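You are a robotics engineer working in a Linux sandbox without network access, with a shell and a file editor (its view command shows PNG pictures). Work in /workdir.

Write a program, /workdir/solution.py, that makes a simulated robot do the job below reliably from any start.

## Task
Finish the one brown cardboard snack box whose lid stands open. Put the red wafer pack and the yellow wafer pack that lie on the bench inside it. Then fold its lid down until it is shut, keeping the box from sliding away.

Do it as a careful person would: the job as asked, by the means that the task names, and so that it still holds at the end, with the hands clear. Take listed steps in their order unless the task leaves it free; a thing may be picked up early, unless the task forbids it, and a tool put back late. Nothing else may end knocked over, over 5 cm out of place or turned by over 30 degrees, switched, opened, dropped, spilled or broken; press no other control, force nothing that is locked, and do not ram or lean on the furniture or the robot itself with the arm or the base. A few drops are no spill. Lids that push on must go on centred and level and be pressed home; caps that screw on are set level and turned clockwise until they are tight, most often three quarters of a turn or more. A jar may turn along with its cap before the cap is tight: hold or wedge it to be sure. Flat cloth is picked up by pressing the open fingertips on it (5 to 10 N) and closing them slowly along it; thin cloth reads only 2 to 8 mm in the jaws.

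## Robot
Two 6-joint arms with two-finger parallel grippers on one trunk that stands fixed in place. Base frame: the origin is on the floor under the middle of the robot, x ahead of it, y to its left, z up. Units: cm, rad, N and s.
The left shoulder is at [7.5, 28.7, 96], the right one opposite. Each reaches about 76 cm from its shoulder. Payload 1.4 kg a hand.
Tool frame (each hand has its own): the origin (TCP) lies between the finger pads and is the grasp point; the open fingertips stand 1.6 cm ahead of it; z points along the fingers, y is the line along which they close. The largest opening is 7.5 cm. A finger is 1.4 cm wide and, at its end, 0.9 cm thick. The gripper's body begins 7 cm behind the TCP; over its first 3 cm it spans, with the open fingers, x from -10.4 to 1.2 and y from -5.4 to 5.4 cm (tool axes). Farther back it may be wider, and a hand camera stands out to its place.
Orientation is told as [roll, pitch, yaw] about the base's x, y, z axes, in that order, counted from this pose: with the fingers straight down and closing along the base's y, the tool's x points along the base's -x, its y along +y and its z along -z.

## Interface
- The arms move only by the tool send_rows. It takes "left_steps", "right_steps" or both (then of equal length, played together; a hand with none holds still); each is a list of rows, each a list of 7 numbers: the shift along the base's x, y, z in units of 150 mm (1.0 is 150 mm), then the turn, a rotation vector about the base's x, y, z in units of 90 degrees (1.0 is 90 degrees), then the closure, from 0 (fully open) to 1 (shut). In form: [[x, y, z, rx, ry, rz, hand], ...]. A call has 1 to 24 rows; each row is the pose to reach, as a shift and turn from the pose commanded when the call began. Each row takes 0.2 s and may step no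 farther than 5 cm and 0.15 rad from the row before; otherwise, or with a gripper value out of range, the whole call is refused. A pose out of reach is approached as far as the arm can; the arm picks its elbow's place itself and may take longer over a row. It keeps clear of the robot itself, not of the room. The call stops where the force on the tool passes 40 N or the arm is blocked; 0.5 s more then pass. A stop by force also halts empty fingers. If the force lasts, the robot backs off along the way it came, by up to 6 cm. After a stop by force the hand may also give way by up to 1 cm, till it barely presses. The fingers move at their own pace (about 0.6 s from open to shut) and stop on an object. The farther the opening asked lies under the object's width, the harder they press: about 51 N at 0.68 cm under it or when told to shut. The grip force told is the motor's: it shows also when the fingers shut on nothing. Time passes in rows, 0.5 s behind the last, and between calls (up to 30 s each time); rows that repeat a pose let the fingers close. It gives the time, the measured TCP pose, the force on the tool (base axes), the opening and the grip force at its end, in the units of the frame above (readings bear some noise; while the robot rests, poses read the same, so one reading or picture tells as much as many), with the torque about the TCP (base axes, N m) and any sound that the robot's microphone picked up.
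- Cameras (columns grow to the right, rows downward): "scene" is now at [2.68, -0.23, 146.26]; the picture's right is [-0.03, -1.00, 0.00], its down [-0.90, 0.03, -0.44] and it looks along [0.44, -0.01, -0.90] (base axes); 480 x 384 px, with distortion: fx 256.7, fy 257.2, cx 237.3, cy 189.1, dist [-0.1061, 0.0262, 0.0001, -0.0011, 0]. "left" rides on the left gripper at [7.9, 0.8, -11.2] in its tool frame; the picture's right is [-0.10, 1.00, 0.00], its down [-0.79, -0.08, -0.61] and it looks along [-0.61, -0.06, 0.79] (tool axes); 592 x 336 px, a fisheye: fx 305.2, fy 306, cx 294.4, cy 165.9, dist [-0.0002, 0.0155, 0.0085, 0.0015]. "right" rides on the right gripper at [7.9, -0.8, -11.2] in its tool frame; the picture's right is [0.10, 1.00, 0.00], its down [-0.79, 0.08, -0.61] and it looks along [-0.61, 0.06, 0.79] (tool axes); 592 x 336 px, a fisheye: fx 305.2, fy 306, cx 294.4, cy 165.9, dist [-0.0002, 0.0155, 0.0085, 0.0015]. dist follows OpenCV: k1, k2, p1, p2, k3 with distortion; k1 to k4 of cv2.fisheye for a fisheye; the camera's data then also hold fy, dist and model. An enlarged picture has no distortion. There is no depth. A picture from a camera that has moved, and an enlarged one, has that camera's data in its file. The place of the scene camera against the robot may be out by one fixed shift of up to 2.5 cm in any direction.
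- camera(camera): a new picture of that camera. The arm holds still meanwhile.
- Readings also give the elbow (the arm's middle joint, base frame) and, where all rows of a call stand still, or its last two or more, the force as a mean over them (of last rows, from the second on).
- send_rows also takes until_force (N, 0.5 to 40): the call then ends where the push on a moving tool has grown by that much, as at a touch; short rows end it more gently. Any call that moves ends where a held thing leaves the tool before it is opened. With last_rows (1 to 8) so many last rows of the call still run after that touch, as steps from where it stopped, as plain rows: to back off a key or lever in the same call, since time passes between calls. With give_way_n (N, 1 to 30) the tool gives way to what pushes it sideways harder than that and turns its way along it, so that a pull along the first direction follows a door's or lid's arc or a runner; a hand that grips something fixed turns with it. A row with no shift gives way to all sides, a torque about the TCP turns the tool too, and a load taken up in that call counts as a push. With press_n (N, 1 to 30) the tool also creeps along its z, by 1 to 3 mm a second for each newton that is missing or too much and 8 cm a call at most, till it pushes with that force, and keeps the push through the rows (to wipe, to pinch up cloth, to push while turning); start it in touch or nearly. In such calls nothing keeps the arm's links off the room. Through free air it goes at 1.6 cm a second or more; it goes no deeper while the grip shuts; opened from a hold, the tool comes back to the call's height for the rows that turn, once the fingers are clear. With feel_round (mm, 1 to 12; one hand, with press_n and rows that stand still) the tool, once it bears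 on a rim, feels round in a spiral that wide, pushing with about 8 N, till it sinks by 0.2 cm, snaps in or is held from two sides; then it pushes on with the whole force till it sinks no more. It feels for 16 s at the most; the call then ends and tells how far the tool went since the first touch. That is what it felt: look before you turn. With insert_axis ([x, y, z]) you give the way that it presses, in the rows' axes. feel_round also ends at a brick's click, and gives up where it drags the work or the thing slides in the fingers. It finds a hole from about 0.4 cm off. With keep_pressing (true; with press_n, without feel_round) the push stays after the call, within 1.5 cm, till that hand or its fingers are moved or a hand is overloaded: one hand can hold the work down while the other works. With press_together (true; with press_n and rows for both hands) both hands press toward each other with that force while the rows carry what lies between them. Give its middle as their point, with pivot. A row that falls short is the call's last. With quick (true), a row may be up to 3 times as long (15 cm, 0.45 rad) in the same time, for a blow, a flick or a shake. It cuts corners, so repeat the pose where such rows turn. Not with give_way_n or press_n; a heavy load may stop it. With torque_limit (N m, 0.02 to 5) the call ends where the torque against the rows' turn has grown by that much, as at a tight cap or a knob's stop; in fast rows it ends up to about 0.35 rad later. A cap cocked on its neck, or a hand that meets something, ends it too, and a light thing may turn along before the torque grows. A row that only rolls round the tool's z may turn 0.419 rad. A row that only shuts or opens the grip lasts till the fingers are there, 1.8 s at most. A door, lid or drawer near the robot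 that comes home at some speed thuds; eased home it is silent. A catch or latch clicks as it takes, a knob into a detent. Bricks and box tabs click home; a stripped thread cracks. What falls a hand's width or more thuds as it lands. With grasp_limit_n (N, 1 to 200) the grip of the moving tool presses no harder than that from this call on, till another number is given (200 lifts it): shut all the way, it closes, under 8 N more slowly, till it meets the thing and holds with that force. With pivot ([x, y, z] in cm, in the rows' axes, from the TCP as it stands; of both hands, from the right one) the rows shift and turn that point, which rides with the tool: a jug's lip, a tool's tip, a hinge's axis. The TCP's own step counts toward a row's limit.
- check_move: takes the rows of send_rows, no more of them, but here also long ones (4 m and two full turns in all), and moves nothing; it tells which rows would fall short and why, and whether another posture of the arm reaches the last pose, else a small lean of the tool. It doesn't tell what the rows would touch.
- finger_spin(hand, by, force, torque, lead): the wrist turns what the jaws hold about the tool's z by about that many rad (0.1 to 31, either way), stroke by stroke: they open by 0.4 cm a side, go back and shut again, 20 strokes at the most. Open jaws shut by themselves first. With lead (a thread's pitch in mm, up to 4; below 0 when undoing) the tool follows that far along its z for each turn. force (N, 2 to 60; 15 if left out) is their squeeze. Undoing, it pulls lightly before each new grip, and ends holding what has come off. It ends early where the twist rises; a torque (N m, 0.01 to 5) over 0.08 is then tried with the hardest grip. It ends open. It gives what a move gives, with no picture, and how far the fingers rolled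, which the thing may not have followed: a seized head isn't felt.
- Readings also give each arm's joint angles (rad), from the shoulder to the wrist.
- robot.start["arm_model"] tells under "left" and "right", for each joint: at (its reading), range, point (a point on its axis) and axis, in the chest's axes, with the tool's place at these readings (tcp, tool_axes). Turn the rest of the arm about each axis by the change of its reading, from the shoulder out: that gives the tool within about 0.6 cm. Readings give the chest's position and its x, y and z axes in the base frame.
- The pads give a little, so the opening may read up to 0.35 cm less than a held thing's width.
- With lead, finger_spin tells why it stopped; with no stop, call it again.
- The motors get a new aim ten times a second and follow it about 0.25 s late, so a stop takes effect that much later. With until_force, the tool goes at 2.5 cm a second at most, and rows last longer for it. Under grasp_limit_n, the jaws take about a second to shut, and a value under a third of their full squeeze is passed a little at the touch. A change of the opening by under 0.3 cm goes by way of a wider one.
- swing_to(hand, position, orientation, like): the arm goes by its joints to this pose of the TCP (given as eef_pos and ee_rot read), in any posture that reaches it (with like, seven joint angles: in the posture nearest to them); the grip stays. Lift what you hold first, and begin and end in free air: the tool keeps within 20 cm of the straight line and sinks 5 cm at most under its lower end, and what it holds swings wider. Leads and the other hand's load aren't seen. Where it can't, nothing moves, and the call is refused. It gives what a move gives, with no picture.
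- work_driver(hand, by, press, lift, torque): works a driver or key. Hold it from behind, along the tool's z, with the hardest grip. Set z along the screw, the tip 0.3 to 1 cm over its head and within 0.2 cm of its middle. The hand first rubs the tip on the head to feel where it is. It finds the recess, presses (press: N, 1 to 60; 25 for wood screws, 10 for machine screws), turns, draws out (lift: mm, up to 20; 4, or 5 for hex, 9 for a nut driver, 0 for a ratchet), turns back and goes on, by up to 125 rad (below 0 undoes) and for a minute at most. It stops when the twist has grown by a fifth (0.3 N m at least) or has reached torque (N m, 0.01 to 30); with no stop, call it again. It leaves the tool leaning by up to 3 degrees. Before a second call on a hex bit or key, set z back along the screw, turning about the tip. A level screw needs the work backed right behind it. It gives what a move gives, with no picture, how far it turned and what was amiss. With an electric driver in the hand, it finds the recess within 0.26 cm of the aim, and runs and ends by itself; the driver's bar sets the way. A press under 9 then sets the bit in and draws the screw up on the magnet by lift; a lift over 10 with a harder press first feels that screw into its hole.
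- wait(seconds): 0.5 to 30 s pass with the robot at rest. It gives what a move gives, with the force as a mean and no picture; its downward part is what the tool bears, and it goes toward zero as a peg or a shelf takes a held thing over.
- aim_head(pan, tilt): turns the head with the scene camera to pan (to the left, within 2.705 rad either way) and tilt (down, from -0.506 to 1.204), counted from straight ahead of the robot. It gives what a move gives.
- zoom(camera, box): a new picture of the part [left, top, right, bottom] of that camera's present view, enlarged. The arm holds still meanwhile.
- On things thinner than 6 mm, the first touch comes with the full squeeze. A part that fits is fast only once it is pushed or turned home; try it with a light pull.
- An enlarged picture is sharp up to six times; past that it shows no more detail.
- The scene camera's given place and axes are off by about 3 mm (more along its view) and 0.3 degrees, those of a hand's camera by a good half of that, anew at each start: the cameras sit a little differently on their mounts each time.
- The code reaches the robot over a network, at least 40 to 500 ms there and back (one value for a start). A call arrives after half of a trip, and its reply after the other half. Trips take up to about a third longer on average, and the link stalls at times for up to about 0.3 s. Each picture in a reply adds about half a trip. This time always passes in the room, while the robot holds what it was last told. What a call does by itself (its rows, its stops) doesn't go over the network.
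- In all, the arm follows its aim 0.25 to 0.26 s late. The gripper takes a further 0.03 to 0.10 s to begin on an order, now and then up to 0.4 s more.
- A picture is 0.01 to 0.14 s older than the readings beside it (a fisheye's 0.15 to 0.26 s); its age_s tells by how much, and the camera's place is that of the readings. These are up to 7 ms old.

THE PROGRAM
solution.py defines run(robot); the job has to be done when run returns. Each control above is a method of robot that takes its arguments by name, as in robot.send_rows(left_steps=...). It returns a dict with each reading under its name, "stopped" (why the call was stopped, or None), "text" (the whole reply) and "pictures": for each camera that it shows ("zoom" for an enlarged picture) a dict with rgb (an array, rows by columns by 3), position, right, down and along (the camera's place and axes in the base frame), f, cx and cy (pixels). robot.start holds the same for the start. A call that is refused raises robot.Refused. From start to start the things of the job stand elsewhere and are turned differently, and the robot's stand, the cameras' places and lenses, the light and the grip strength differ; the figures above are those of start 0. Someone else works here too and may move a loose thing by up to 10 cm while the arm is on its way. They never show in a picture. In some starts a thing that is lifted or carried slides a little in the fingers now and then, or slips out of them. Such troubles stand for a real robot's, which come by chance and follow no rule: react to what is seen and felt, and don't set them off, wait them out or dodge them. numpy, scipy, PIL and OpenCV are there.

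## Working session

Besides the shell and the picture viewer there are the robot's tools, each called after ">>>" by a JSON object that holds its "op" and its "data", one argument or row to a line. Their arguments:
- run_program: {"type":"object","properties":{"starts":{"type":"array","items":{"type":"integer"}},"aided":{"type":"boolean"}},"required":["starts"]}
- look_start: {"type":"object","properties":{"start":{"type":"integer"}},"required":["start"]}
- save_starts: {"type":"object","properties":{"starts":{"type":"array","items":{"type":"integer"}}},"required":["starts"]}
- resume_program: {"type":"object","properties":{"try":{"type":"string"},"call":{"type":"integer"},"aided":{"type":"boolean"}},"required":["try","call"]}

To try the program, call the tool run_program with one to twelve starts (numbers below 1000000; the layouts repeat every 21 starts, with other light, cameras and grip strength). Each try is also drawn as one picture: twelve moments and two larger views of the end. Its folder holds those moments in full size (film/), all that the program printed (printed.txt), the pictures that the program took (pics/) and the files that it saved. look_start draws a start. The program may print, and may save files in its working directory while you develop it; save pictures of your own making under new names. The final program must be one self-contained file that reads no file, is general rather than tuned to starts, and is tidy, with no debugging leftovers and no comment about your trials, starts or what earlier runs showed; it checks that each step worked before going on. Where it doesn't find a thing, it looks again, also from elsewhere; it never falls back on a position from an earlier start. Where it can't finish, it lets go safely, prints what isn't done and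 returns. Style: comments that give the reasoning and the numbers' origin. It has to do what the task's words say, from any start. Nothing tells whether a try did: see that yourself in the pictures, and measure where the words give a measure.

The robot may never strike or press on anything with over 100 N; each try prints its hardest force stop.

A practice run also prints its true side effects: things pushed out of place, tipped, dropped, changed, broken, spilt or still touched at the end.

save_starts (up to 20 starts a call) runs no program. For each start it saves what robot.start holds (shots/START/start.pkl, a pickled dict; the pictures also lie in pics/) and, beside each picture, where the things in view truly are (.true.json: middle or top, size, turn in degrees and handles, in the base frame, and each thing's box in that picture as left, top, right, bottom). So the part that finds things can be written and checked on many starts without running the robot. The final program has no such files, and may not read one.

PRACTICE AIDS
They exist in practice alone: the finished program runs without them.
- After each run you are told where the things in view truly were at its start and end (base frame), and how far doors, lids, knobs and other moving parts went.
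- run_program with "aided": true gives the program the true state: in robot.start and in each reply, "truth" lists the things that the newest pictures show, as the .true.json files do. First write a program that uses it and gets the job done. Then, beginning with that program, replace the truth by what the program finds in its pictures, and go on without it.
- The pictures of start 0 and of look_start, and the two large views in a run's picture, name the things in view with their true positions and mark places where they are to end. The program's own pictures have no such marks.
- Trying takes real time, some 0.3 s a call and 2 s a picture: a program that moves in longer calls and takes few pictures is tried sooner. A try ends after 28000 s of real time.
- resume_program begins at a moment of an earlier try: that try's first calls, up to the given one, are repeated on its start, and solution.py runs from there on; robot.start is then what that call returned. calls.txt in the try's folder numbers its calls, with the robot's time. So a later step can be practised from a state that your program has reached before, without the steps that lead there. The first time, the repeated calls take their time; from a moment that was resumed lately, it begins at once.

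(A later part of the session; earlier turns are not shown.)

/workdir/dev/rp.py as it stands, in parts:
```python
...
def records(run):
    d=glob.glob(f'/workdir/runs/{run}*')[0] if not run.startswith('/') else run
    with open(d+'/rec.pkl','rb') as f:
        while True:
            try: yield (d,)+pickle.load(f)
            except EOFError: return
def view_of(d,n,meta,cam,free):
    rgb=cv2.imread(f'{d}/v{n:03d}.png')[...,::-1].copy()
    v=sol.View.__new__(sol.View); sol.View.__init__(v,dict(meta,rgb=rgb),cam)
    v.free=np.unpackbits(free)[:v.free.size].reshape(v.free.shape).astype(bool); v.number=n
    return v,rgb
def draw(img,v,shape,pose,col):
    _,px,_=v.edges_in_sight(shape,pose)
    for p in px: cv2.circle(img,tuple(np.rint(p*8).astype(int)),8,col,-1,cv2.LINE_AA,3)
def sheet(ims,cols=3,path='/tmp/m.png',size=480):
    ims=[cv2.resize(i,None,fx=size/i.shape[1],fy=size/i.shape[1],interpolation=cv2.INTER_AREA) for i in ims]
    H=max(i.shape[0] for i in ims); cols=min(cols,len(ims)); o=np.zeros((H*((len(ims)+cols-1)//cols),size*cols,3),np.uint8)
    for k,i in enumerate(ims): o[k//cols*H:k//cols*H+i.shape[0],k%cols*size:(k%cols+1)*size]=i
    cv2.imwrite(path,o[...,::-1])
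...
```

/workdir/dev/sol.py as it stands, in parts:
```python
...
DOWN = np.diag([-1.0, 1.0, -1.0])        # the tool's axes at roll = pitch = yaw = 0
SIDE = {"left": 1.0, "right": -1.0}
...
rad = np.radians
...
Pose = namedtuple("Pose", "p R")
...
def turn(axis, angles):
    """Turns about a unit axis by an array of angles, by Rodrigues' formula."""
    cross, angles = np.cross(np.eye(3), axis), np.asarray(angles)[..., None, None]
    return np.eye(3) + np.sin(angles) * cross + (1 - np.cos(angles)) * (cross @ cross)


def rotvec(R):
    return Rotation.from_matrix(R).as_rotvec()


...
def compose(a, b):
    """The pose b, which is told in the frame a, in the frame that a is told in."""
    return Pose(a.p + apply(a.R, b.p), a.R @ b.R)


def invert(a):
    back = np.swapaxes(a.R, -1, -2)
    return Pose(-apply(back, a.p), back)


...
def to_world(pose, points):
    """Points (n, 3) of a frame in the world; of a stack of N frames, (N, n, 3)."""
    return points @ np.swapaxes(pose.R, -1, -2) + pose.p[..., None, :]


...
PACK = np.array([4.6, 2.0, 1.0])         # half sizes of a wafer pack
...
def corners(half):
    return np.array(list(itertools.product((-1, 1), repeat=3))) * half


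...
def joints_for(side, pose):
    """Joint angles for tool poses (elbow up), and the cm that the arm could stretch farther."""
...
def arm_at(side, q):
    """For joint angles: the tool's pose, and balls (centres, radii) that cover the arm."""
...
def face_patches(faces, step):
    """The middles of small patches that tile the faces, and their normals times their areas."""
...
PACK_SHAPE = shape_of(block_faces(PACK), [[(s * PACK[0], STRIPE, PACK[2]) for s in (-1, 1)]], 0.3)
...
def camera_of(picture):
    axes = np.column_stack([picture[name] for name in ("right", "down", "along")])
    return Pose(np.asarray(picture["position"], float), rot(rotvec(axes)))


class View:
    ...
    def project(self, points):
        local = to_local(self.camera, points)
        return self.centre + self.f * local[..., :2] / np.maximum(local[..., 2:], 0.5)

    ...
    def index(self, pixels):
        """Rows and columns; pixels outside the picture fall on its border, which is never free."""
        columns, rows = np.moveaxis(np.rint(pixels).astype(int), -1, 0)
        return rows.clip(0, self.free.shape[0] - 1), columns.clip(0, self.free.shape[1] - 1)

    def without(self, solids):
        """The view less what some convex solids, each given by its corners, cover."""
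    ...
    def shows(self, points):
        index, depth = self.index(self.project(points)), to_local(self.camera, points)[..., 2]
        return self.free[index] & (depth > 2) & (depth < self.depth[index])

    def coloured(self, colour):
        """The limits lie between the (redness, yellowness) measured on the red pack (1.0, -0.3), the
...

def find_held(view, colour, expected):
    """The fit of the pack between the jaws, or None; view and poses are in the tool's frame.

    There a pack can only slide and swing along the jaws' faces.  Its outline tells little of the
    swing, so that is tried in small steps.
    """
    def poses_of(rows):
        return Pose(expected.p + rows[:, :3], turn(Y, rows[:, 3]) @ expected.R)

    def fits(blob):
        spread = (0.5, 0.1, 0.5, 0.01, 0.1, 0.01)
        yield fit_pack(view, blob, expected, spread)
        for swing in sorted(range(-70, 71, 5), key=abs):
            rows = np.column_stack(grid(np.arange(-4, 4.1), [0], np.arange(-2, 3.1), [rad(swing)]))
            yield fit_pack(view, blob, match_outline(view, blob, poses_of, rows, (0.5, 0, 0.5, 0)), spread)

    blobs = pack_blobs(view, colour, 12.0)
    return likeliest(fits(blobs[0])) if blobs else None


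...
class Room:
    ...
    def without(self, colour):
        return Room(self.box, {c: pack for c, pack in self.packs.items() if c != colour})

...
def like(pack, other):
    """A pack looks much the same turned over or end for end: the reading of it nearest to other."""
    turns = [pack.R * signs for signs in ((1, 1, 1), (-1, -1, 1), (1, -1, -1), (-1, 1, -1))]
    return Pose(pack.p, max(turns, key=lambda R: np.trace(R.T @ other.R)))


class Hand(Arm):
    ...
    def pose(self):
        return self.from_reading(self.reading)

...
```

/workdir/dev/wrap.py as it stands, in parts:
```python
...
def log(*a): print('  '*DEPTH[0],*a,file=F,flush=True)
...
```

```bash
cd /workdir/dev; cat > he.py <<'E'
"""true hand errors from aided records"""
from rp import *
import json
def collect(d):
    out=[]
    start={s:json.load(open(f'{d}/pics/000_{s}.json')) for s in('left','right')}
    for d,name,n,meta,cam,free,a,r,T in records(d):
        if meta['f']>400 and abs(meta['position'][2]-146)<15 or meta['position'][2]>125 or not r or not T: continue
        read=camera_of(meta)
        if name=='fit_nearby' and r.score>0.55 and r.count>150:
            b=[t for t in T if t['name']=='snack box' and 'top' in t]
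            if not b: continue
            true=Pose(np.array(b[0]['top'])-[0,0,.1],turn(Z,rad(b[0]['yaw']))); kind='box'
        elif name=='find_pack' and r.score>1.0 and len(a)>5:
            ps=[t for t in T if t['name']=='wafer pack']
            t=min(ps,key=lambda t:np.linalg.norm(np.array(t['centre'])-r.pose.p))
            if np.linalg.norm(np.array(t['centre'])-r.pose.p)>5: continue
            true=like(Pose(np.array(t['centre']),turn(Z,rad(t['yaw']))),r.pose); kind='pack'
        else: continue
        truecam=compose(compose(true,invert(r.pose)),cam)
        best=None
        for side,s in (('left',1),('right',-1)):
            Rm=np.column_stack([[-0.10*s,1,0],[-0.79,-0.08*s,-0.61],[-0.61,-0.06*s,0.79]])
            out_side=side
        out.append((n,kind,read,truecam))
    return out
MOUNT={}
def mount(d,side):
    import re
    j=json.load(open(f'{d}/pics/000_{side}.json')); s=1 if side=='left' else -1
    return s
if __name__=='__main__':
    S0=pickle.load(open('/workdir/shots/0/start.pkl','rb'))
    M={}
    for side in SIDE:
        rd=Pose(np.array(S0[side+'_eef_pos'],float),Rotation.from_euler('xyz',S0[side+'_ee_rot']).as_matrix()@DOWN)
        M[side]=compose(invert(rd),camera_of(S0['pictures'][side]))
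    data=[]
    for d in sorted(glob.glob('/workdir/runs/'+sys.argv[1]+'*')):
        L=open(d+'/log.txt').read().split('\n'); sides={}
        for k,l in enumerate(L):
            import re
            m=re.search(r'- (fit_nearby|find_pack) v(\d+)',l)
            if m:
                prev=[x for x in L[:k] if re.search(r'- (travel|settle) (left|right)',x)]
                if prev: sides[int(m[2])]=re.search(r'(left|right)',prev[-1])[1]
        for n,kind,read,truecam in collect(d):
            side=sides[n]; rt=compose(read,invert(M[side])); tt=compose(truecam,invert(M[side]))
            data.append((d[-12:],side,n,kind,joints_for(side,rt)[0],rt,tt))
    pickle.dump(data,open('/tmp/he.pkl','wb'))
    for d,side,n,kind,q,rt,tt in data:
        if d.endswith(('t0','t1','t8')): print(d[-2:],side[0],n,kind,np.degrees(q).round().astype(int),'dp',(tt.p-rt.p).round(1),'tw',np.degrees(rotvec(tt.R@rt.R.T)).round(1),'dq',np.degrees(joints_for(side,tt)[0]-q).round(1))
E
python3 he.py 013 | sort -s -k1,2
```

```text
t0 l 71 pack [ 18  34 104  39 118  85] dp [-0.3 -0.2  0.1] tw [-0.   1.8  1.4] dq [ 0.2  1.1 -2.3  3.7 -0.5  1.8]
t0 l 75 pack [ 13  34 105  35 119  82] dp [-0.3 -0.2  0. ] tw [-0.4  1.7  1.5] dq [ 0.   1.  -2.1  3.5 -0.6  1.8]
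t0 l 78 pack [ 11  38 108  26 119  79] dp [-0.1 -0.2  0.1] tw [-0.8  1.6  1.3] dq [-0.1  0.8 -2.2  3.6 -1.   1.5]
t0 l 81 pack [  9  43 108  20 119  77] dp [-0.2 -0.3  0.1] tw [-1.4  2.2  1.5] dq [-0.2  0.9 -2.7  4.6 -1.5  1.6]
t0 l 101 box [ 40  51  49  57  80 -25] dp [ 0.1  1.2 -0.3] tw [1.1 3.5 1.5] dq [-1.5  2.7 -4.8  5.5 -1.2  0.5]
t0 l 108 box [18 56 81 11 47  2] dp [ 0.1  1.  -0.3] tw [0.6 3.6 1. ] dq [-1.2  1.5 -3.1  5.2 -0.5  0.1]
t0 l 129 box [18 55 82 10 48  3] dp [ 0.1  0.9 -0.3] tw [0.6 3.6 0.8] dq [-1.2  1.7 -3.5  5.4 -0.6 -0.1]
t0 l 151 box [19 55 82 10 48  3] dp [ 0.   1.  -0.3] tw [0.7 3.6 0.7] dq [-1.2  1.5 -3.1  5.3 -0.7 -0.2]
t0 l 171 box [20 54 83 10 48  3] dp [-0.   1.  -0.3] tw [0.7 3.4 1.2] dq [-1.2  1.1 -2.1  4.4 -0.4  0.2]
t0 r 11 box [ 35  50  44  74  91 -34] dp [-0.1 -1.7 -0.5] tw [-3.4  4.1 -2.2] dq [ -1.5   6.  -10.1   9.3   0.6   0.6]
t0 r 20 pack [ -9  44  84  31  77 -26] dp [-0.6  0.6 -0.5] tw [-0.5  5.1 -2.9] dq [ 1.2  2.8 -4.8  6.3  2.6  3.5]
t0 r 23 pack [ -8  51  82  25  79 -26] dp [-0.5  0.1 -0.5] tw [ 0.8  4.8 -2.8] dq [ 0.1  3.1 -5.6  6.8  0.9  2.8]
t0 r 27 pack [-10  30 109  21  76 -29] dp [-0.7  0.8 -0.6] tw [-1.8  4.5 -2.6] dq [ 2.2  1.7 -2.1  3.8  3.9  3.8]
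t0 r 37 pack [-10  44 105  12  75 -28] dp [-0.5  0.  -0.3] tw [ 1.3  5.5 -2.7] dq [-0.2  2.7 -5.2  7.5  0.4  2.6]
t0 r 58 box [31 49 45 69 95 25] dp [ 0.  -1.2 -0.8] tw [-3.7  4.4 -2.2] dq [ -0.9   8.8 -15.   12.    1.2   1.1]
t0 r 183 box [  8 -13 146   5  74  34] dp [ 0.2 -0.8 -1.7] tw [ 0.4  6.  -2.2] dq [-1.9  5.5 -2.5  2.6 -0.6  0.9]
t1 l 30 box [19 49 51 56 88 34] dp [-0.2  0.5 -0.4] tw [ 0.7  0.5 -3.4] dq [-0.5  0.5 -0.2  0.5 -1.  -3.8]
t1 l 48 pack [ 54  69  39  68 127 101] dp [ 0.1  0.4 -0.7] tw [ 3.6  3.1 -2.5] dq [ -0.5   8.2 -15.2   9.6  -0.6  -3.7]
t1 l 107 pack [ 11  61  46  65  83 -39] dp [ 0.  -0.1  0.1] tw [ 1.7  0.9 -4.1] dq [ 0.7  2.3 -4.4  3.8  1.  -3.6]
t1 l 111 pack [  7  56  65  45  76 -44] dp [-0.   0.  -0.1] tw [ 1.   0.6 -4.1] dq [ 0.2  1.2 -2.3  2.8  0.  -4. ]
t1 l 116 pack [  8  61  63  41  76 -43] dp [ 0.   0.3 -0.2] tw [ 0.5  0.3 -3.8] dq [-0.3  1.  -1.8  2.1 -0.5 -4.2]
t1 l 121 pack [  9  66  60  39  77 -42] dp [ 0.   0.4 -0.3] tw [-0.4 -0.1 -3.6] dq [-0.6  0.5 -0.3  0.6 -1.4 -4.1]
t1 l 127 box [24 57 56 42 91 42] dp [ 0.1  0.5 -0.6] tw [ 1.6  1.3 -3.2] dq [-0.5  2.9 -4.8  3.6 -0.6 -3.7]
t1 l 139 box [25 51 48 56 91  4] dp [ 0.1  0.6 -0.6] tw [ 0.9  0.7 -3.2] dq [-0.6  0.7 -0.3  0.5 -1.1 -3.7]
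t1 l 146 box [ 1 51 93  4 48 30] dp [ 0.   0.1 -0.3] tw [ 0.1 -1.2 -2.3] dq [-0.2  1.  -1.4  1.2 -1.2 -3. ]
t1 l 153 box [ 4 60 87  3 49 32] dp [ 0.1  0.1 -0.2] tw [ 0.7 -1.5 -2.2] dq [-0.   0.7 -1.3  1.2 -0.4 -3.1]
t1 r 14 box [ 44  48  47  61  94 -71] dp [-0.7  0.4  0.3] tw [ 2.  -1.3  0.2] dq [ 0.7 -4.   7.2 -5.5 -0.2  0.7]
t1 r 78 pack [ 23  49 102   0  72 -27] dp [-0.3 -0.3  0.5] tw [ 1.1 -1.7 -0.2] dq [-0.2 -2.   3.8 -3.9 -0.3  0.1]
t1 r 95 box [  39   49   57   54   82 -100] dp [-0.4  0.1  0.3] tw [ 1.7 -1.9 -0.5] dq [ 0.4 -3.8  6.9 -5.8  0.2  0.9]
t1 r 157 box [13 39 84 17 63  7] dp [-0.3  0.1  0.6] tw [ 0.1 -2.4 -0.2] dq [ 0.3 -2.6  3.8 -3.7  0.7  0.1]
t8 l 70 pack [  4  47  79  48  79 -63] dp [-0.1 -0.  -0.1] tw [-0.5  1.1 -0.8] dq [-0.2  0.9 -1.3  1.8 -0.7 -1. ]
t8 l 87 box [ 35  58  49  58 103 115] dp [ 0.2  1.1 -1.1] tw [ 2.7  2.8 -1.5] dq [-1.1  4.4 -7.1  5.9  0.1 -2.7]
t8 l 100 box [36 46 56 51 92  4] dp [ 0.4  0.6 -0.8] tw [ 3.   2.3 -1.5] dq [-0.6  5.1 -8.1  6.6  0.1 -2.4]
t8 l 117 box [ 6 35 85 31 56  1] dp [ 0.8  0.  -0.8] tw [ 0.8  2.2 -1.2] dq [ 0.   4.6 -6.6  5.2  0.  -1.6]
t8 r 21 pack [ -6  54  65  49  67 -59] dp [-0.5 -0.3 -0.1] tw [-2.3  3.6  1.7] dq [ 0.5  3.  -6.1  7.   2.4 -1.7]
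t8 r 26 pack [ -4  59  68  40  70 -56] dp [-0.5 -0.6 -0. ] tw [-2.6  4.3  1.3] dq [ 0.2  3.5 -7.4  8.7  2.6 -1.7]
t8 r 31 pack [ -2  62  68  36  70 -55] dp [-0.5 -0.7 -0.1] tw [-2.4  4.6  1.2] dq [ 0.   3.8 -8.4  9.6  2.3 -1.8]
t8 r 40 box [ 31  61  45  57  65 -38] dp [ 0.  -2.1 -1. ] tw [-5.3  1.6  1. ] dq [-0.8  3.9 -6.4  7.7  3.1 -2.9]
t8 r 114 box [ 13  49 113 -27  54  38] dp [ 0.1 -0.9 -1.5] tw [-4.1  3.5 -1. ] dq [-0.3  1.2 -3.1  7.3  2.8 -2. ]
```

```bash
cd /workdir/dev; cat > he2.py <<'E'
from rp import *
from collections import defaultdict
D=pickle.load(open('/tmp/he.pkl','rb')); G=defaultdict(list)
def jac(side,q):
    p0=arm_at(side,q)[0]; J=np.zeros((6,6))
    for j in range(6):
        p=arm_at(side,q+1e-4*np.eye(6)[j])[0]; J[:,j]=np.append(p.p-p0.p,rotvec(p.R@p0.R.T))/1e-4
    return J
for d,side,n,kind,q,rt,tt in D: G[d,side].append((n,kind,q,np.append(tt.p-rt.p,rotvec(tt.R@rt.R.T)),jac(side,q),rt))
def feats(model,J,rt):
    I=np.eye(6)
    if model=='const': return I
    if model=='dq': return J
    if model=='dq+shift': return np.hstack([J,I[:,:3]])
    if model=='dq+tool': return np.hstack([J,I[:,:3],np.vstack([rt.R,0*rt.R]),np.vstack([0*rt.R,rt.R])])
for model in('const','dq','dq+shift','dq+tool'):
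    res=[];X_=[]
    for k,v in G.items():
        if len(v)<5: continue
        W=np.concatenate([np.array([1/.2]*3+([1/.008]*3 if e[1]=='box' else [1/.025,1/.025,1/.01])) for e in v])
        A=np.vstack([feats(model,e[4],e[5]) for e in v]); b=np.concatenate([e[3] for e in v])
        sig={'const':[2]*3+[.1]*3,'dq':[.07]*6,'dq+shift':[.07]*6+[2]*3,'dq+tool':[.07]*6+[2]*3+[1]*3+[.03]*3}[model]
        x=np.linalg.solve((A.T*W**2)@A+np.diag(np.array(sig)**-2.),(A.T*W**2)@b)
        res.append((b-A@x).reshape(-1,6)); X_.append(x*([57.3]*6+[1]*(len(x)-6)) if model!='const' else x)
        if model=='dq+shift': print(k,len(v),X_[-1].round(1),res[-1][:,:3].std(0).round(2))
    r=np.vstack(res); print(model,'rms',(np.sqrt((r**2).mean(0))*[1,1,1,57,57,57]).round(2),'max',np.abs(r[:,:3]).max(0).round(1),'mean',np.mean(X_,0).round(2),'sd',np.std(X_,0).round(2))
E
python3 he2.py
```

```text
const rms [0.31 0.43 0.31 1.12 0.84 0.41] max [1.3 1.4 1.1] mean [-0.11 -0.07 -0.23 -0.    0.01 -0.01] sd [0.21 0.52 0.39 0.04 0.04 0.03]
dq rms [0.3  0.39 0.24 0.73 0.6  0.32] max [0.9 1.2 1.4] mean [ 0.02  0.62 -0.94  1.75  0.81 -0.46] sd [0.75 1.42 2.29 2.95 1.42 2.23]
('s/013_start0', 'right') 7 [ 0.6 -0.7  1.8  4.2  1.4  2.8  2.2 -0.4  0. ] [0.12 0.26 0.18]
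('s/013_start0', 'left') 9 [-1.2  1.7 -2.1  3.7 -0.9  0.4  0.2 -0.4  0.5] [0.13 0.47 0.1 ]
('s/013_start1', 'left') 10 [-1.  -0.  -0.2  1.6 -1.2 -4.3  0.3 -0.6 -0.3] [0.09 0.15 0.18]
('s/013_start2', 'right') 7 [-0.6 -1.2 -0.4  2.   0.5  0.9  0.   0.7 -1.1] [0.11 0.06 0.18]
('s/013_start2', 'left') 13 [ 0.1 -1.2  1.   5.6  1.8 -1.6  1.9 -0.2 -0.9] [0.12 0.15 0.2 ]
('s/013_start4', 'right') 6 [-1.   0.1 -0.2  2.6 -1.7 -1.5  0.5  0.2 -0.3] [0.16 0.08 0.2 ]
('s/013_start4', 'left') 8 [-0.7 -1.8  2.5 -3.3  0.3 -0.1 -1.4 -0.9 -0.1] [0.22 0.2  0.07]
('s/013_start5', 'right') 7 [ 0.2  0.6 -0.1  1.4  0.8 -2.9  0.4 -0.2  0.3] [0.13 0.1  0.11]
('s/013_start5', 'left') 6 [-0.   0.5 -0.6 -1.8  0.5  1.2 -1.1  0.3 -0. ] [0.11 0.17 0.1 ]
('s/013_start6', 'right') 10 [-0.  -1.4  2.9  0.5 -0.4  0.   1.3 -0.3 -0.1] [0.07 0.34 0.12]
('s/013_start6', 'left') 7 [ 0.2  1.  -3.6  0.8  3.5 -6.5 -1.6 -1.1 -0.5] [0.17 0.23 0.18]
('s/013_start7', 'right') 6 [ 0.3 -0.3  0.7  0.6  1.2  1.3  0.7  0.2  0. ] [0.12 0.16 0.12]
('s/013_start7', 'left') 9 [ 0.1 -0.5  0.6 -0.2  1.6  2.  -0.1 -0.1 -0.3] [0.12 0.16 0.19]
('s/013_start8', 'right') 5 [ 1.1 -2.4  3.   4.2  3.5 -1.1  2.1 -0.6 -0.5] [0.04 0.14 0.3 ]
('s/013_start9', 'right') 5 [ 0.   0.2  1.5 -0.3  0.6  0.6  0.3  0.3  0.9] [0.08 0.19 0.1 ]
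dq+shift rms [0.13 0.22 0.16 0.69 0.57 0.3 ] max [0.4 0.6 0.5] mean [-0.13 -0.36  0.45  1.44  0.77 -0.59  0.39 -0.21 -0.15] sd [0.62 1.07 1.74 2.31 1.45 2.41 1.13 0.48 0.49]
dq+tool rms [0.09 0.13 0.15 0.7  0.49 0.27] max [0.2 0.4 0.5] mean [-0.03 -0.25  0.5   1.35  0.79 -0.44  0.51 -0.24 -0.26 -0.01  0.09 -0.26  0.   -0.    0.  ] sd [0.53 0.62 1.08 2.27 1.44 1.98 1.14 0.55 0.35 0.17 0.19 0.35 0.01 0.01 0.01]
```

```bash
cd /workdir/dev; cat >> he2.py <<'E'
print()
for model,sig in (('const',None),('wrist',[1e-4,1e-4,1e-4,1,1,1,50,50,50]),('soft',[.01,.015,.025,.045,.03,.045,50,50,50])):
  for kind in('pack','box'):
    E=[]
    for k,v in G.items():
        b=[e for e in v if e[1]=='box']
        if not b: continue
        e0=b[0]
        if sig:
            A=feats('dq+shift',e0[4],e0[5]); W=np.array([1/.1]*3+[1/.004]*3)
            x=np.linalg.solve((A.T*W**2)@A+np.diag(np.array(sig)**-2.),(A.T*W**2)@e0[3])
        for e in v:
            if e is not e0 and e[1]==kind: E.append(e[3]-(feats('dq+shift',e[4],e[5])@x if sig else e0[3]))
    E=np.array(E); print(model,kind,len(E),'mean',(E.mean(0)*[1,1,1,57,57,57]).round(2),'rms',(np.sqrt((E**2).mean(0))*[1,1,1,57,57,57]).round(2),'max',(np.abs(E).max(0)*[1,1,1,57,57,57]).round(1))
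E
python3 he2.py | tail -6
```

```text
const pack 53 mean [-0.17  0.08  0.27  0.23  0.38 -0.1 ] rms [0.52 0.98 0.4  1.96 1.45 0.56] max [1.1 2.5 0.9 4.7 3.8 1.3]
const box 53 mean [ 0.14 -0.08 -0.   -0.05  0.26 -0.11] rms [0.3  0.38 0.36 0.81 0.93 0.52] max [0.9 1.2 1.2 3.7 2.  1.9]
wrist pack 53 mean [ 0.05 -0.08  0.29 -0.03 -0.22 -0.03] rms [0.3  0.45 0.36 1.03 0.76 0.44] max [0.6 1.  0.8 4.5 2.1 1. ]
wrist box 53 mean [ 0.11 -0.08  0.04 -0.04  0.11 -0.1 ] rms [0.21 0.24 0.19 0.37 0.68 0.43] max [0.6 0.6 0.6 0.8 2.1 1.5]
soft pack 53 mean [ 0.15 -0.08  0.26 -0.02 -0.22 -0.04] rms [0.34 0.49 0.34 1.02 0.76 0.44] max [0.6 1.1 0.8 4.5 2.1 1. ]
soft box 53 mean [ 0.16 -0.08  0.02 -0.04  0.1  -0.1 ] rms [0.26 0.24 0.22 0.37 0.67 0.42] max [0.8 0.6 0.6 0.8 2.  1.5]
```

```bash
cd /workdir/dev; cat > mk.py <<'E'
from rp import *
ims=[]
for arg in sys.argv[1:]:
    run,nums=arg.split(':'); nums=[int(x) for x in nums.split(',')]
    for d,name,n,meta,cam,free,a,r,T in records('/workdir/runs/'+run):
        if n in nums and name in('find_pack','find_held'):
            v,rgb=view_of(d,n,meta,cam,free); img=(255*(rgb/255)**0.7).astype(np.uint8); new=getattr(sol,name)(v,*a)
            m=v.coloured(a[0]).astype(np.uint8); cs=cv2.findContours(m,cv2.RETR_LIST,cv2.CHAIN_APPROX_NONE)[0]; cv2.drawContours(img,cs,-1,(0,0,255),1)
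            if new: draw(img,v,PACK_SHAPE,new.pose,(0,255,0))
            c=np.argwhere(m).mean(0).astype(int) if m.any() else np.array([200,240]); h=170
            y,x=np.clip(c,h,np.array(img.shape[:2])-h); img=img[y-h:y+h,x-h:x+h].copy()
            cv2.putText(img,f'{run} {n} {new.score if new else 0:.2f}',(5,18),0,0.5,(255,255,255),1); ims.append(img)
sheet(ims,4,size=400)
E
python3 mk.py 013_start7:59,70 013_start2:71,51 013_start5:28 013_start9:31,54 013_start1:22 013_start4:70 013_start10:10 013_start6:87 013_start2:123
```

```text
(no output)
```

View /tmp/m.png

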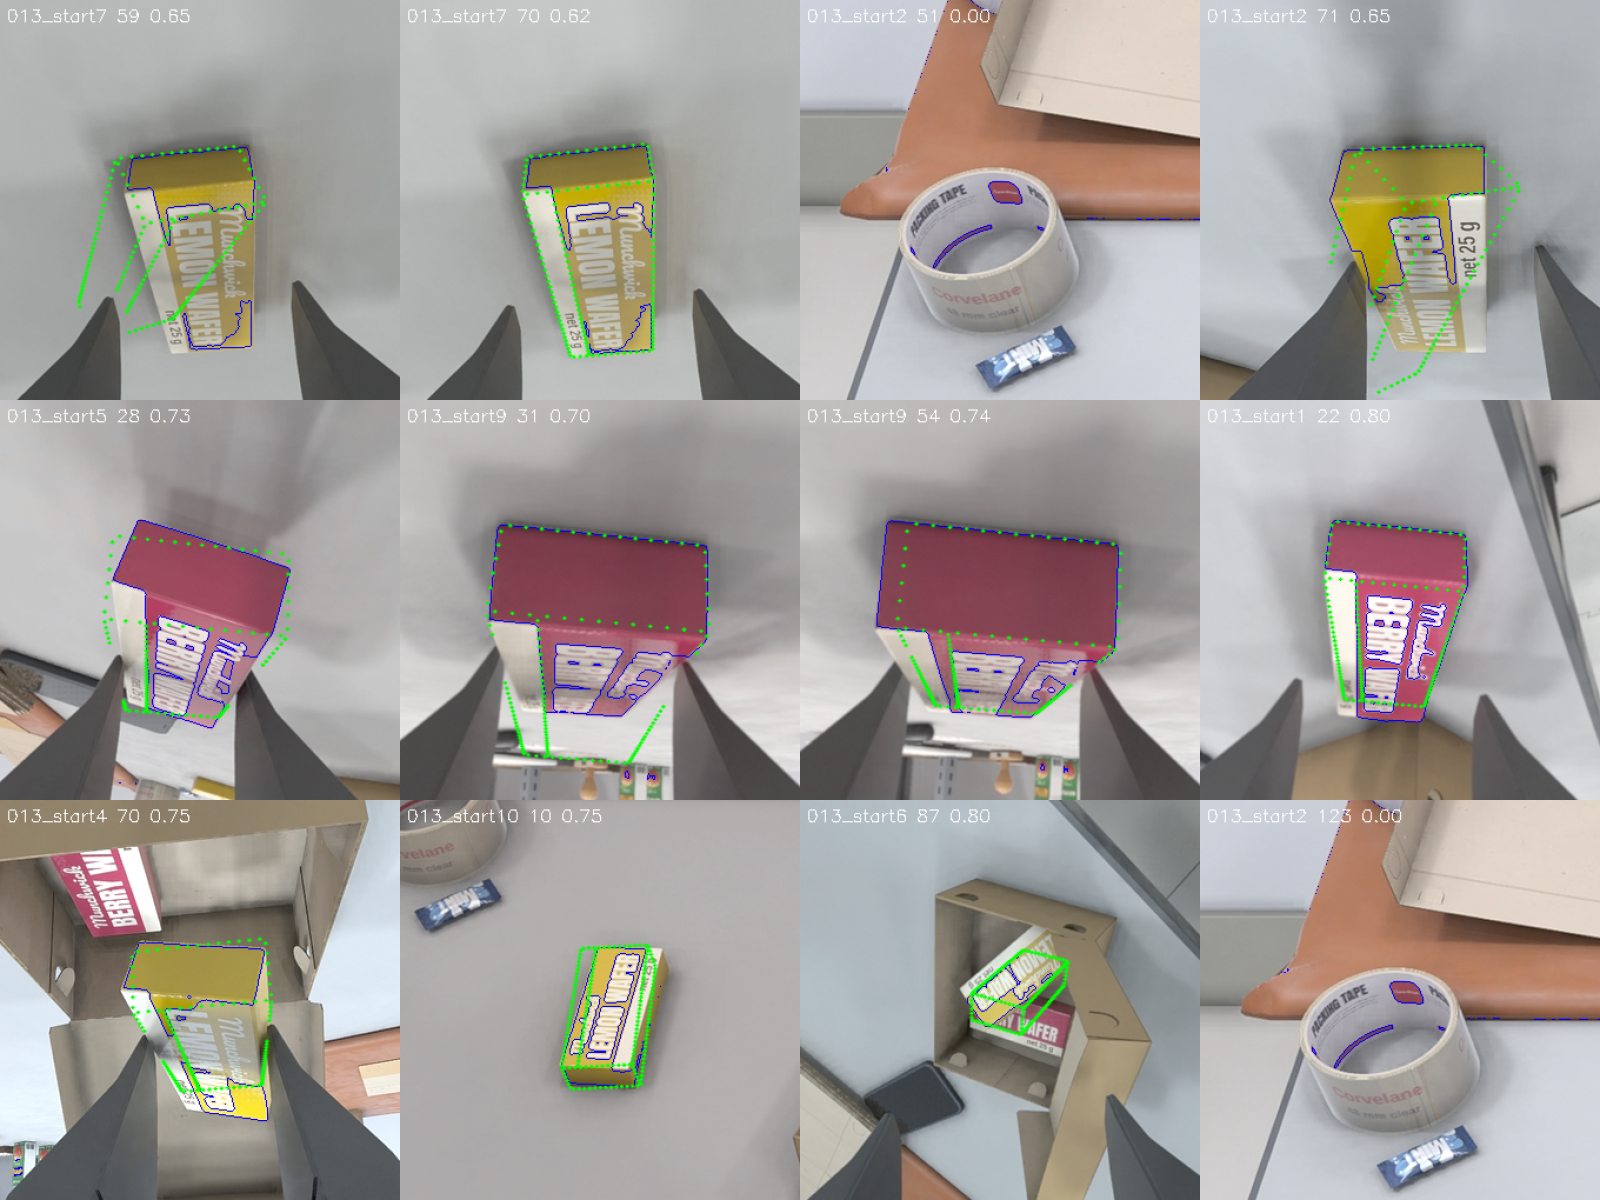

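```bash
cd /workdir/dev; cat > cs.py <<'E'
from rp import *
P={'red':[],'yellow':[],'card':[],'bg':[]}
rng=np.random.default_rng(0)
for run in sorted(glob.glob('/workdir/runs/013*')):
    for d,name,n,meta,cam,free,a,r,T in records(run):
        if not r: continue
        if name=='find_pack' and r.score>1.0 and len(a)>5 or name=='find_held' and r.score>0.95:
            v,rgb=view_of(d,n,meta,cam,free)
            pts=np.column_stack([rng.uniform(-4.4,4.4,1500),rng.uniform(-.9,1.9,1500),np.ones(1500)])
            w=to_world(r.pose,pts); w=w[v.shows(w)]; i=v.index(v.project(w)); P[a[0]].append(np.column_stack([v.redness[i],v.yellowness[i]]))
            o=v.without([to_world(r.pose,corners(PACK+0.3))]).free & ~v.without([to_world(r.pose,corners(PACK+1.5))]).free
            i=np.argwhere(o); i=tuple(i[rng.integers(len(i),size=1500)].T); P['bg'].append(np.column_stack([v.redness[i],v.yellowness[i]]))
        if name=='fit_nearby' and r.score>0.6 and n%3==0:
            v,rgb=view_of(d,n,meta,cam,free)
            w=to_world(r.pose,face_patches(a[0].faces,0.7)[0]); w=w[v.shows(w)]; i=v.index(v.project(w)); P['card'].append(np.column_stack([v.redness[i],v.yellowness[i]]))
ims=[]
for k,l in P.items():
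    x=np.vstack(l); H=np.histogram2d(-x[:,1],x[:,0],bins=(400,400),range=((-1.4,.6),(-.4,1.6)))[0]
    img=cv2.applyColorMap((np.log1p(H)/np.log1p(H.max())*255).astype(np.uint8),cv2.COLORMAP_TURBO)[...,::-1].copy()
    for t in np.arange(-.4,1.6,.2): cv2.line(img,(int((t+.4)*200+.5),0),(int((t+.4)*200+.5),399),(90,90,90),1); cv2.line(img,(0,int((t+.4)*200+.5)),(399,int((t+.4)*200+.5)),(90,90,90),1)
    cv2.line(img,(80,280),(80+int(.45*280),0),(255,255,255),1)
    cv2.putText(img,k,(300,20),0,.6,(255,255,255)); ims.append(img)
sheet(ims,4,size=450)
E
python3 cs.py
```

```text
(no output)
```

View /tmp/m.png

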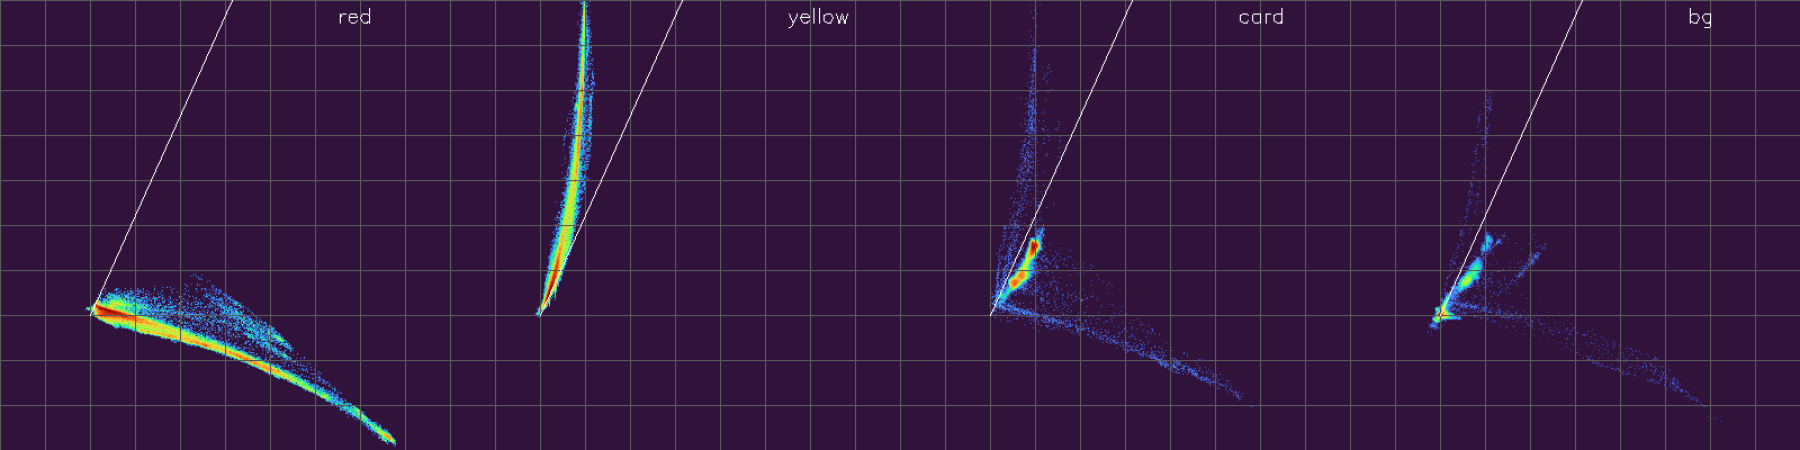

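```bash
cd /workdir; wc -l src/*.py; cat src/a_geometry.py
```

```text
  224 src/a_geometry.py
  436 src/b_vision.py
  507 src/c_planning.py
  558 src/d_job.py
 1725 total
"""Put the red and the yellow wafer pack into the open snack box and fold its lid shut.

The head camera finds the things on the bench.  Its place is uncertain by 2.5 cm and the hands
lie some degrees off their readings, so each hand measures a thing again with its own camera
just before it works on it.  Both fit the edges of a model of the box or pack to the picture.
The bench lies near the end of the arms' reach, so hand poses are searched for, with a model of
the arm and the hand, rather than fixed.  Units: cm, rad, N.
"""
import copy
import functools
import itertools
from collections import namedtuple

import cv2
import numpy as np
from scipy.spatial.transform import Rotation

# ------------------------------------------------------------------------------- geometry

X, Y, Z = np.eye(3)
DOWN = np.diag([-1.0, 1.0, -1.0])        # the tool's axes at roll = pitch = yaw = 0
SIDE = {"left": 1.0, "right": -1.0}
OTHER = {"left": "right", "right": "left"}
rad = np.radians

# A place and the matrix whose columns are the axes there; both may be stacks of many.
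Pose = namedtuple("Pose", "p R")


def unit(v):
    return v / np.linalg.norm(v, axis=-1, keepdims=True)


def rot(vector):
    return Rotation.from_rotvec(vector).as_matrix()


def turn(axis, angles):
    """Turns about a unit axis by an array of angles, by Rodrigues' formula."""
    cross, angles = np.cross(np.eye(3), axis), np.asarray(angles)[..., None, None]
    return np.eye(3) + np.sin(angles) * cross + (1 - np.cos(angles)) * (cross @ cross)


def rotvec(R):
    return Rotation.from_matrix(R).as_rotvec()


def apply(R, v):
    return (R @ np.asarray(v, float)[..., None])[..., 0]


def compose(a, b):
    """The pose b, which is told in the frame a, in the frame that a is told in."""
    return Pose(a.p + apply(a.R, b.p), a.R @ b.R)


def invert(a):
    back = np.swapaxes(a.R, -1, -2)
    return Pose(-apply(back, a.p), back)


def shifted(pose, by):
    return Pose(pose.p + by, pose.R)


def take(poses, index):
    return Pose(poses.p[index], poses.R[index])


def stack(poses):
    return Pose(np.array([a.p for a in poses]), np.array([a.R for a in poses]))


def to_world(pose, points):
    """Points (n, 3) of a frame in the world; of a stack of N frames, (N, n, 3)."""
    return points @ np.swapaxes(pose.R, -1, -2) + pose.p[..., None, :]


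def to_local(pose, points):
    return (points - pose.p) @ pose.R


def yaw_of(R):
    return np.arctan2(R[1, 0], R[0, 0])


def grid(*values):
    """All combinations of the values, as one flat array for each."""
    return [a.ravel() for a in np.meshgrid(*values, indexing="ij")]


# ------------------------------------------------------------------------------ the things

# The box's frame: origin under the middle of its floor, x along the hinge, y toward the hinge.
# Its measures come from fitting this model to enlarged pictures of it.
BOX_X, BOX_Y, BOX_H = 6.87, 5.8, 6.42    # half length, half width and height, outside
ROOM_X, ROOM_Y = 6.45, 5.5               # half length and half width, inside
FLOOR = 0.1                              # thickness of the card
HINGE = np.array([0.0, 5.87, 6.59])
LID_X, LID_LENGTH, FLAP = 7.02, 11.72, 2.97
LID_OPEN = rad(117.4)                    # where the open lid rests by its own weight
COLOURS = ("red", "yellow")
PACK = np.array([4.6, 2.0, 1.0])         # half sizes of a wafer pack
STRIPE = -1.1                            # where its label turns white, across its width

Box = namedtuple("Box", "pose lid")
Block = namedtuple("Block", "pose half")


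def lid_frame(angle):
    """In the box's frame: x along the hinge, -y toward the lid's free edge, z out of its top."""
    return Pose(HINGE, turn(X, -angle))


def corners(half):
    return np.array(list(itertools.product((-1, 1), repeat=3))) * half


def lying(pack):
    """A pack as a block with its x along the pack's length and its z most nearly upward."""
    up = 1 + np.abs(pack.R[2, 1:]).argmax()
    x, z = pack.R[:, 0], pack.R[:, up] * np.sign(pack.R[2, up])
    return Block(Pose(pack.p, np.column_stack([x, np.cross(z, x), z])), PACK[[0, 3 - up, up]])


def outside(*excess):
    """Signed distance to a block from how far a point exceeds its half size along each axis."""
    return (np.sqrt(sum(np.maximum(e, 0) ** 2 for e in excess))
            + np.minimum(np.maximum.reduce(excess), 0))


def block_distance(block, points):
    return outside(*np.moveaxis(np.abs(to_local(block.pose, points)) - block.half, -1, 0))


def wall_distance(box, points):
    x, y, z = np.moveaxis(np.abs(to_local(box.pose, points)), -1, 0)
    ring = np.maximum(outside(x - BOX_X, y - BOX_Y), np.minimum(ROOM_X - x, ROOM_Y - y))
    return outside(ring, z - BOX_H)


def lid_distance(box, points):
    x, y, z = np.moveaxis(to_local(compose(box.pose, lid_frame(box.lid)), points), -1, 0)
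    solid = outside(np.abs(x) - LID_X, np.abs(y + LID_LENGTH / 2) - LID_LENGTH / 2,
                    np.abs(z + FLAP / 2) - FLAP / 2)
    hollow = np.minimum.reduce([LID_X - np.abs(x), y + LID_LENGTH, -z]) - 2 * FLOOR
    return np.maximum(solid, hollow)


# ------------------------------------------------------------------------------- the robot

# Link lengths and joint ranges, from robot.start["arm_model"] (both arms are built alike).
BASE = np.array([6.0, 30.0, 96.0])       # on the left arm's first axis, at shoulder height
SHOULDER, UPPER_ARM, FOREARM = 2.0, 26.4, np.array([24.5, 6.0])
WRIST_LINK = 7.4
WRIST = np.array([-4.4, 0.0, -16.63])    # where the last two axes meet, in the tool's frame
LOWEST = np.array([-2.583, -1.536, 0.035, -1.536, 0.035, -2.059])
HIGHEST = np.array([3.019, 2.059, 3.054, 1.536, 3.107, 2.059])
FULL_OPENING = 7.5
TIP = np.array([0.0, 0.0, 1.6])
CAMERA = np.array([7.9, 0.0, -11.2])     # near enough for aiming it; pictures tell their own pose

# A finger is a triangular wedge.  Rows, measured in side views of the hand: z, least x, greatest
# x, thickness.
FINGER = np.array([[-6.8, -9.6, 0.7, 2.3], [-5.9, -9.6, 0.7, 2.3], [-4.6, -7.8, 0.7, 2.3],
                   [-3.4, -5.8, 0.7, 1.9], [-1.75, -3.7, 0.7, 1.35], [0.2, -1.9, 0.65, 0.85],
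                   [1.6, -0.5, 0.6, 0.5]])
# Balls (x, y, z, radius) that cover the rest of the hand, from the same views.
PALM = np.array(
    [(x, y, -7.8, 1.3) for x in np.linspace(-8.8, -0.3, 6) for y in np.linspace(-3.6, 3.6, 5)]
    + [(-4.4, 0, -11, 3.3), (-4.4, 0, -14, 3.3), (-8.3, 0, -10, 1.8)]      # motor
    + [(x, 0, -12.7, 1.0) for x in np.arange(0.5, 7, 1.2)]                 # camera's stalk
    + [(8.5, 0, -12, 2.2)])                                                # camera


def finger_points(width, step=0.8):
    """Points about a step apart on the outer faces and along the edges of both fingers."""
    points = []
    for z in np.arange(FINGER[-1, 0], FINGER[0, 0], -step):
        low, high, thick = (np.interp(z, FINGER[:, 0], FINGER[:, k]) for k in (1, 2, 3))
        points += [(x, width / 2 + thick, z) for x in np.linspace(low, high, 2 + int((high - low) / step))]
        points += [(x, width / 2 + t, z) for x in (low, high) for t in np.arange(0, thick - step / 4, step)]
    points = np.array(points)
    return np.concatenate([points, points * [1, -1, 1]])


def joints_for(side, pose):
    """Joint angles for tool poses (elbow up), and the cm that the arm could stretch farther."""
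    wrist = pose.p + apply(pose.R, WRIST) - BASE * [1, SIDE[side], 1]
    heading = np.arctan2(wrist[..., 1], wrist[..., 0])
    R = turn(Z, -heading) @ pose.R                     # the arm now lies in the x-z plane
    pitch = np.arctan2(-R[..., 0, 2], -R[..., 2, 2])
    lean = np.arcsin(np.clip(R[..., 1, 2], -1, 1))
    rest = turn(X, -lean) @ turn(Y, -pitch) @ R @ DOWN
    roll = np.arctan2(rest[..., 1, 0], rest[..., 0, 0])
    out = np.hypot(wrist[..., 0], wrist[..., 1]) - SHOULDER + WRIST_LINK * np.sin(pitch)
    up = wrist[..., 2] + WRIST_LINK * np.cos(pitch)
    span, fore = np.hypot(out, up), np.hypot(*FOREARM)
    bend = np.arccos(np.clip((span**2 - UPPER_ARM**2 - fore**2) / (2 * UPPER_ARM * fore), -1, 1))
    shoulder = np.arctan2(out, up) - np.arctan2(fore * np.sin(bend), UPPER_ARM + fore * np.cos(bend))
    elbow = bend + np.arctan2(FOREARM[1], FOREARM[0])
    s = SIDE[side]
    q = np.stack([-s * heading, shoulder, elbow, pitch - shoulder - elbow + np.pi,
                  np.pi / 2 + s * lean, s * roll], -1)
    return q, UPPER_ARM + fore - span


def arm_at(side, q):
    """For joint angles: the tool's pose, and balls (centres, radii) that cover the arm."""
    s = SIDE[side]
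    q = np.moveaxis(q, -1, 0)
    R = turn(Z, -s * q[0])
    shoulder = BASE * [1, s, 1] + apply(R, SHOULDER * X)
    R = R @ turn(Y, q[1])
    elbow = shoulder + apply(R, UPPER_ARM * Z)
    R = R @ turn(Y, q[2] - np.pi / 2)
    knuckle = elbow + apply(R, [FOREARM[0], 0, FOREARM[1]])
    R = R @ turn(Y, q[3] - np.pi / 2)
    wrist, outward = knuckle - apply(R, WRIST_LINK * Z), R[..., 0]
    R = R @ turn(X, s * (q[4] - np.pi / 2)) @ turn(Z, s * q[5]) @ DOWN
    # The wrist's second motor, 3.8 cm in radius, stands 9.7 cm out along its axis.
    balls = [wrist, wrist + 5 * outward, wrist + 7.5 * outward, (wrist + knuckle) / 2 + 2 * outward]
    balls += [knuckle + t * (elbow - knuckle) for t in np.linspace(0, 1, 6)]
    return Pose(wrist - apply(R, WRIST), R), np.stack(balls, -2), np.full(len(balls), 4.3)
```

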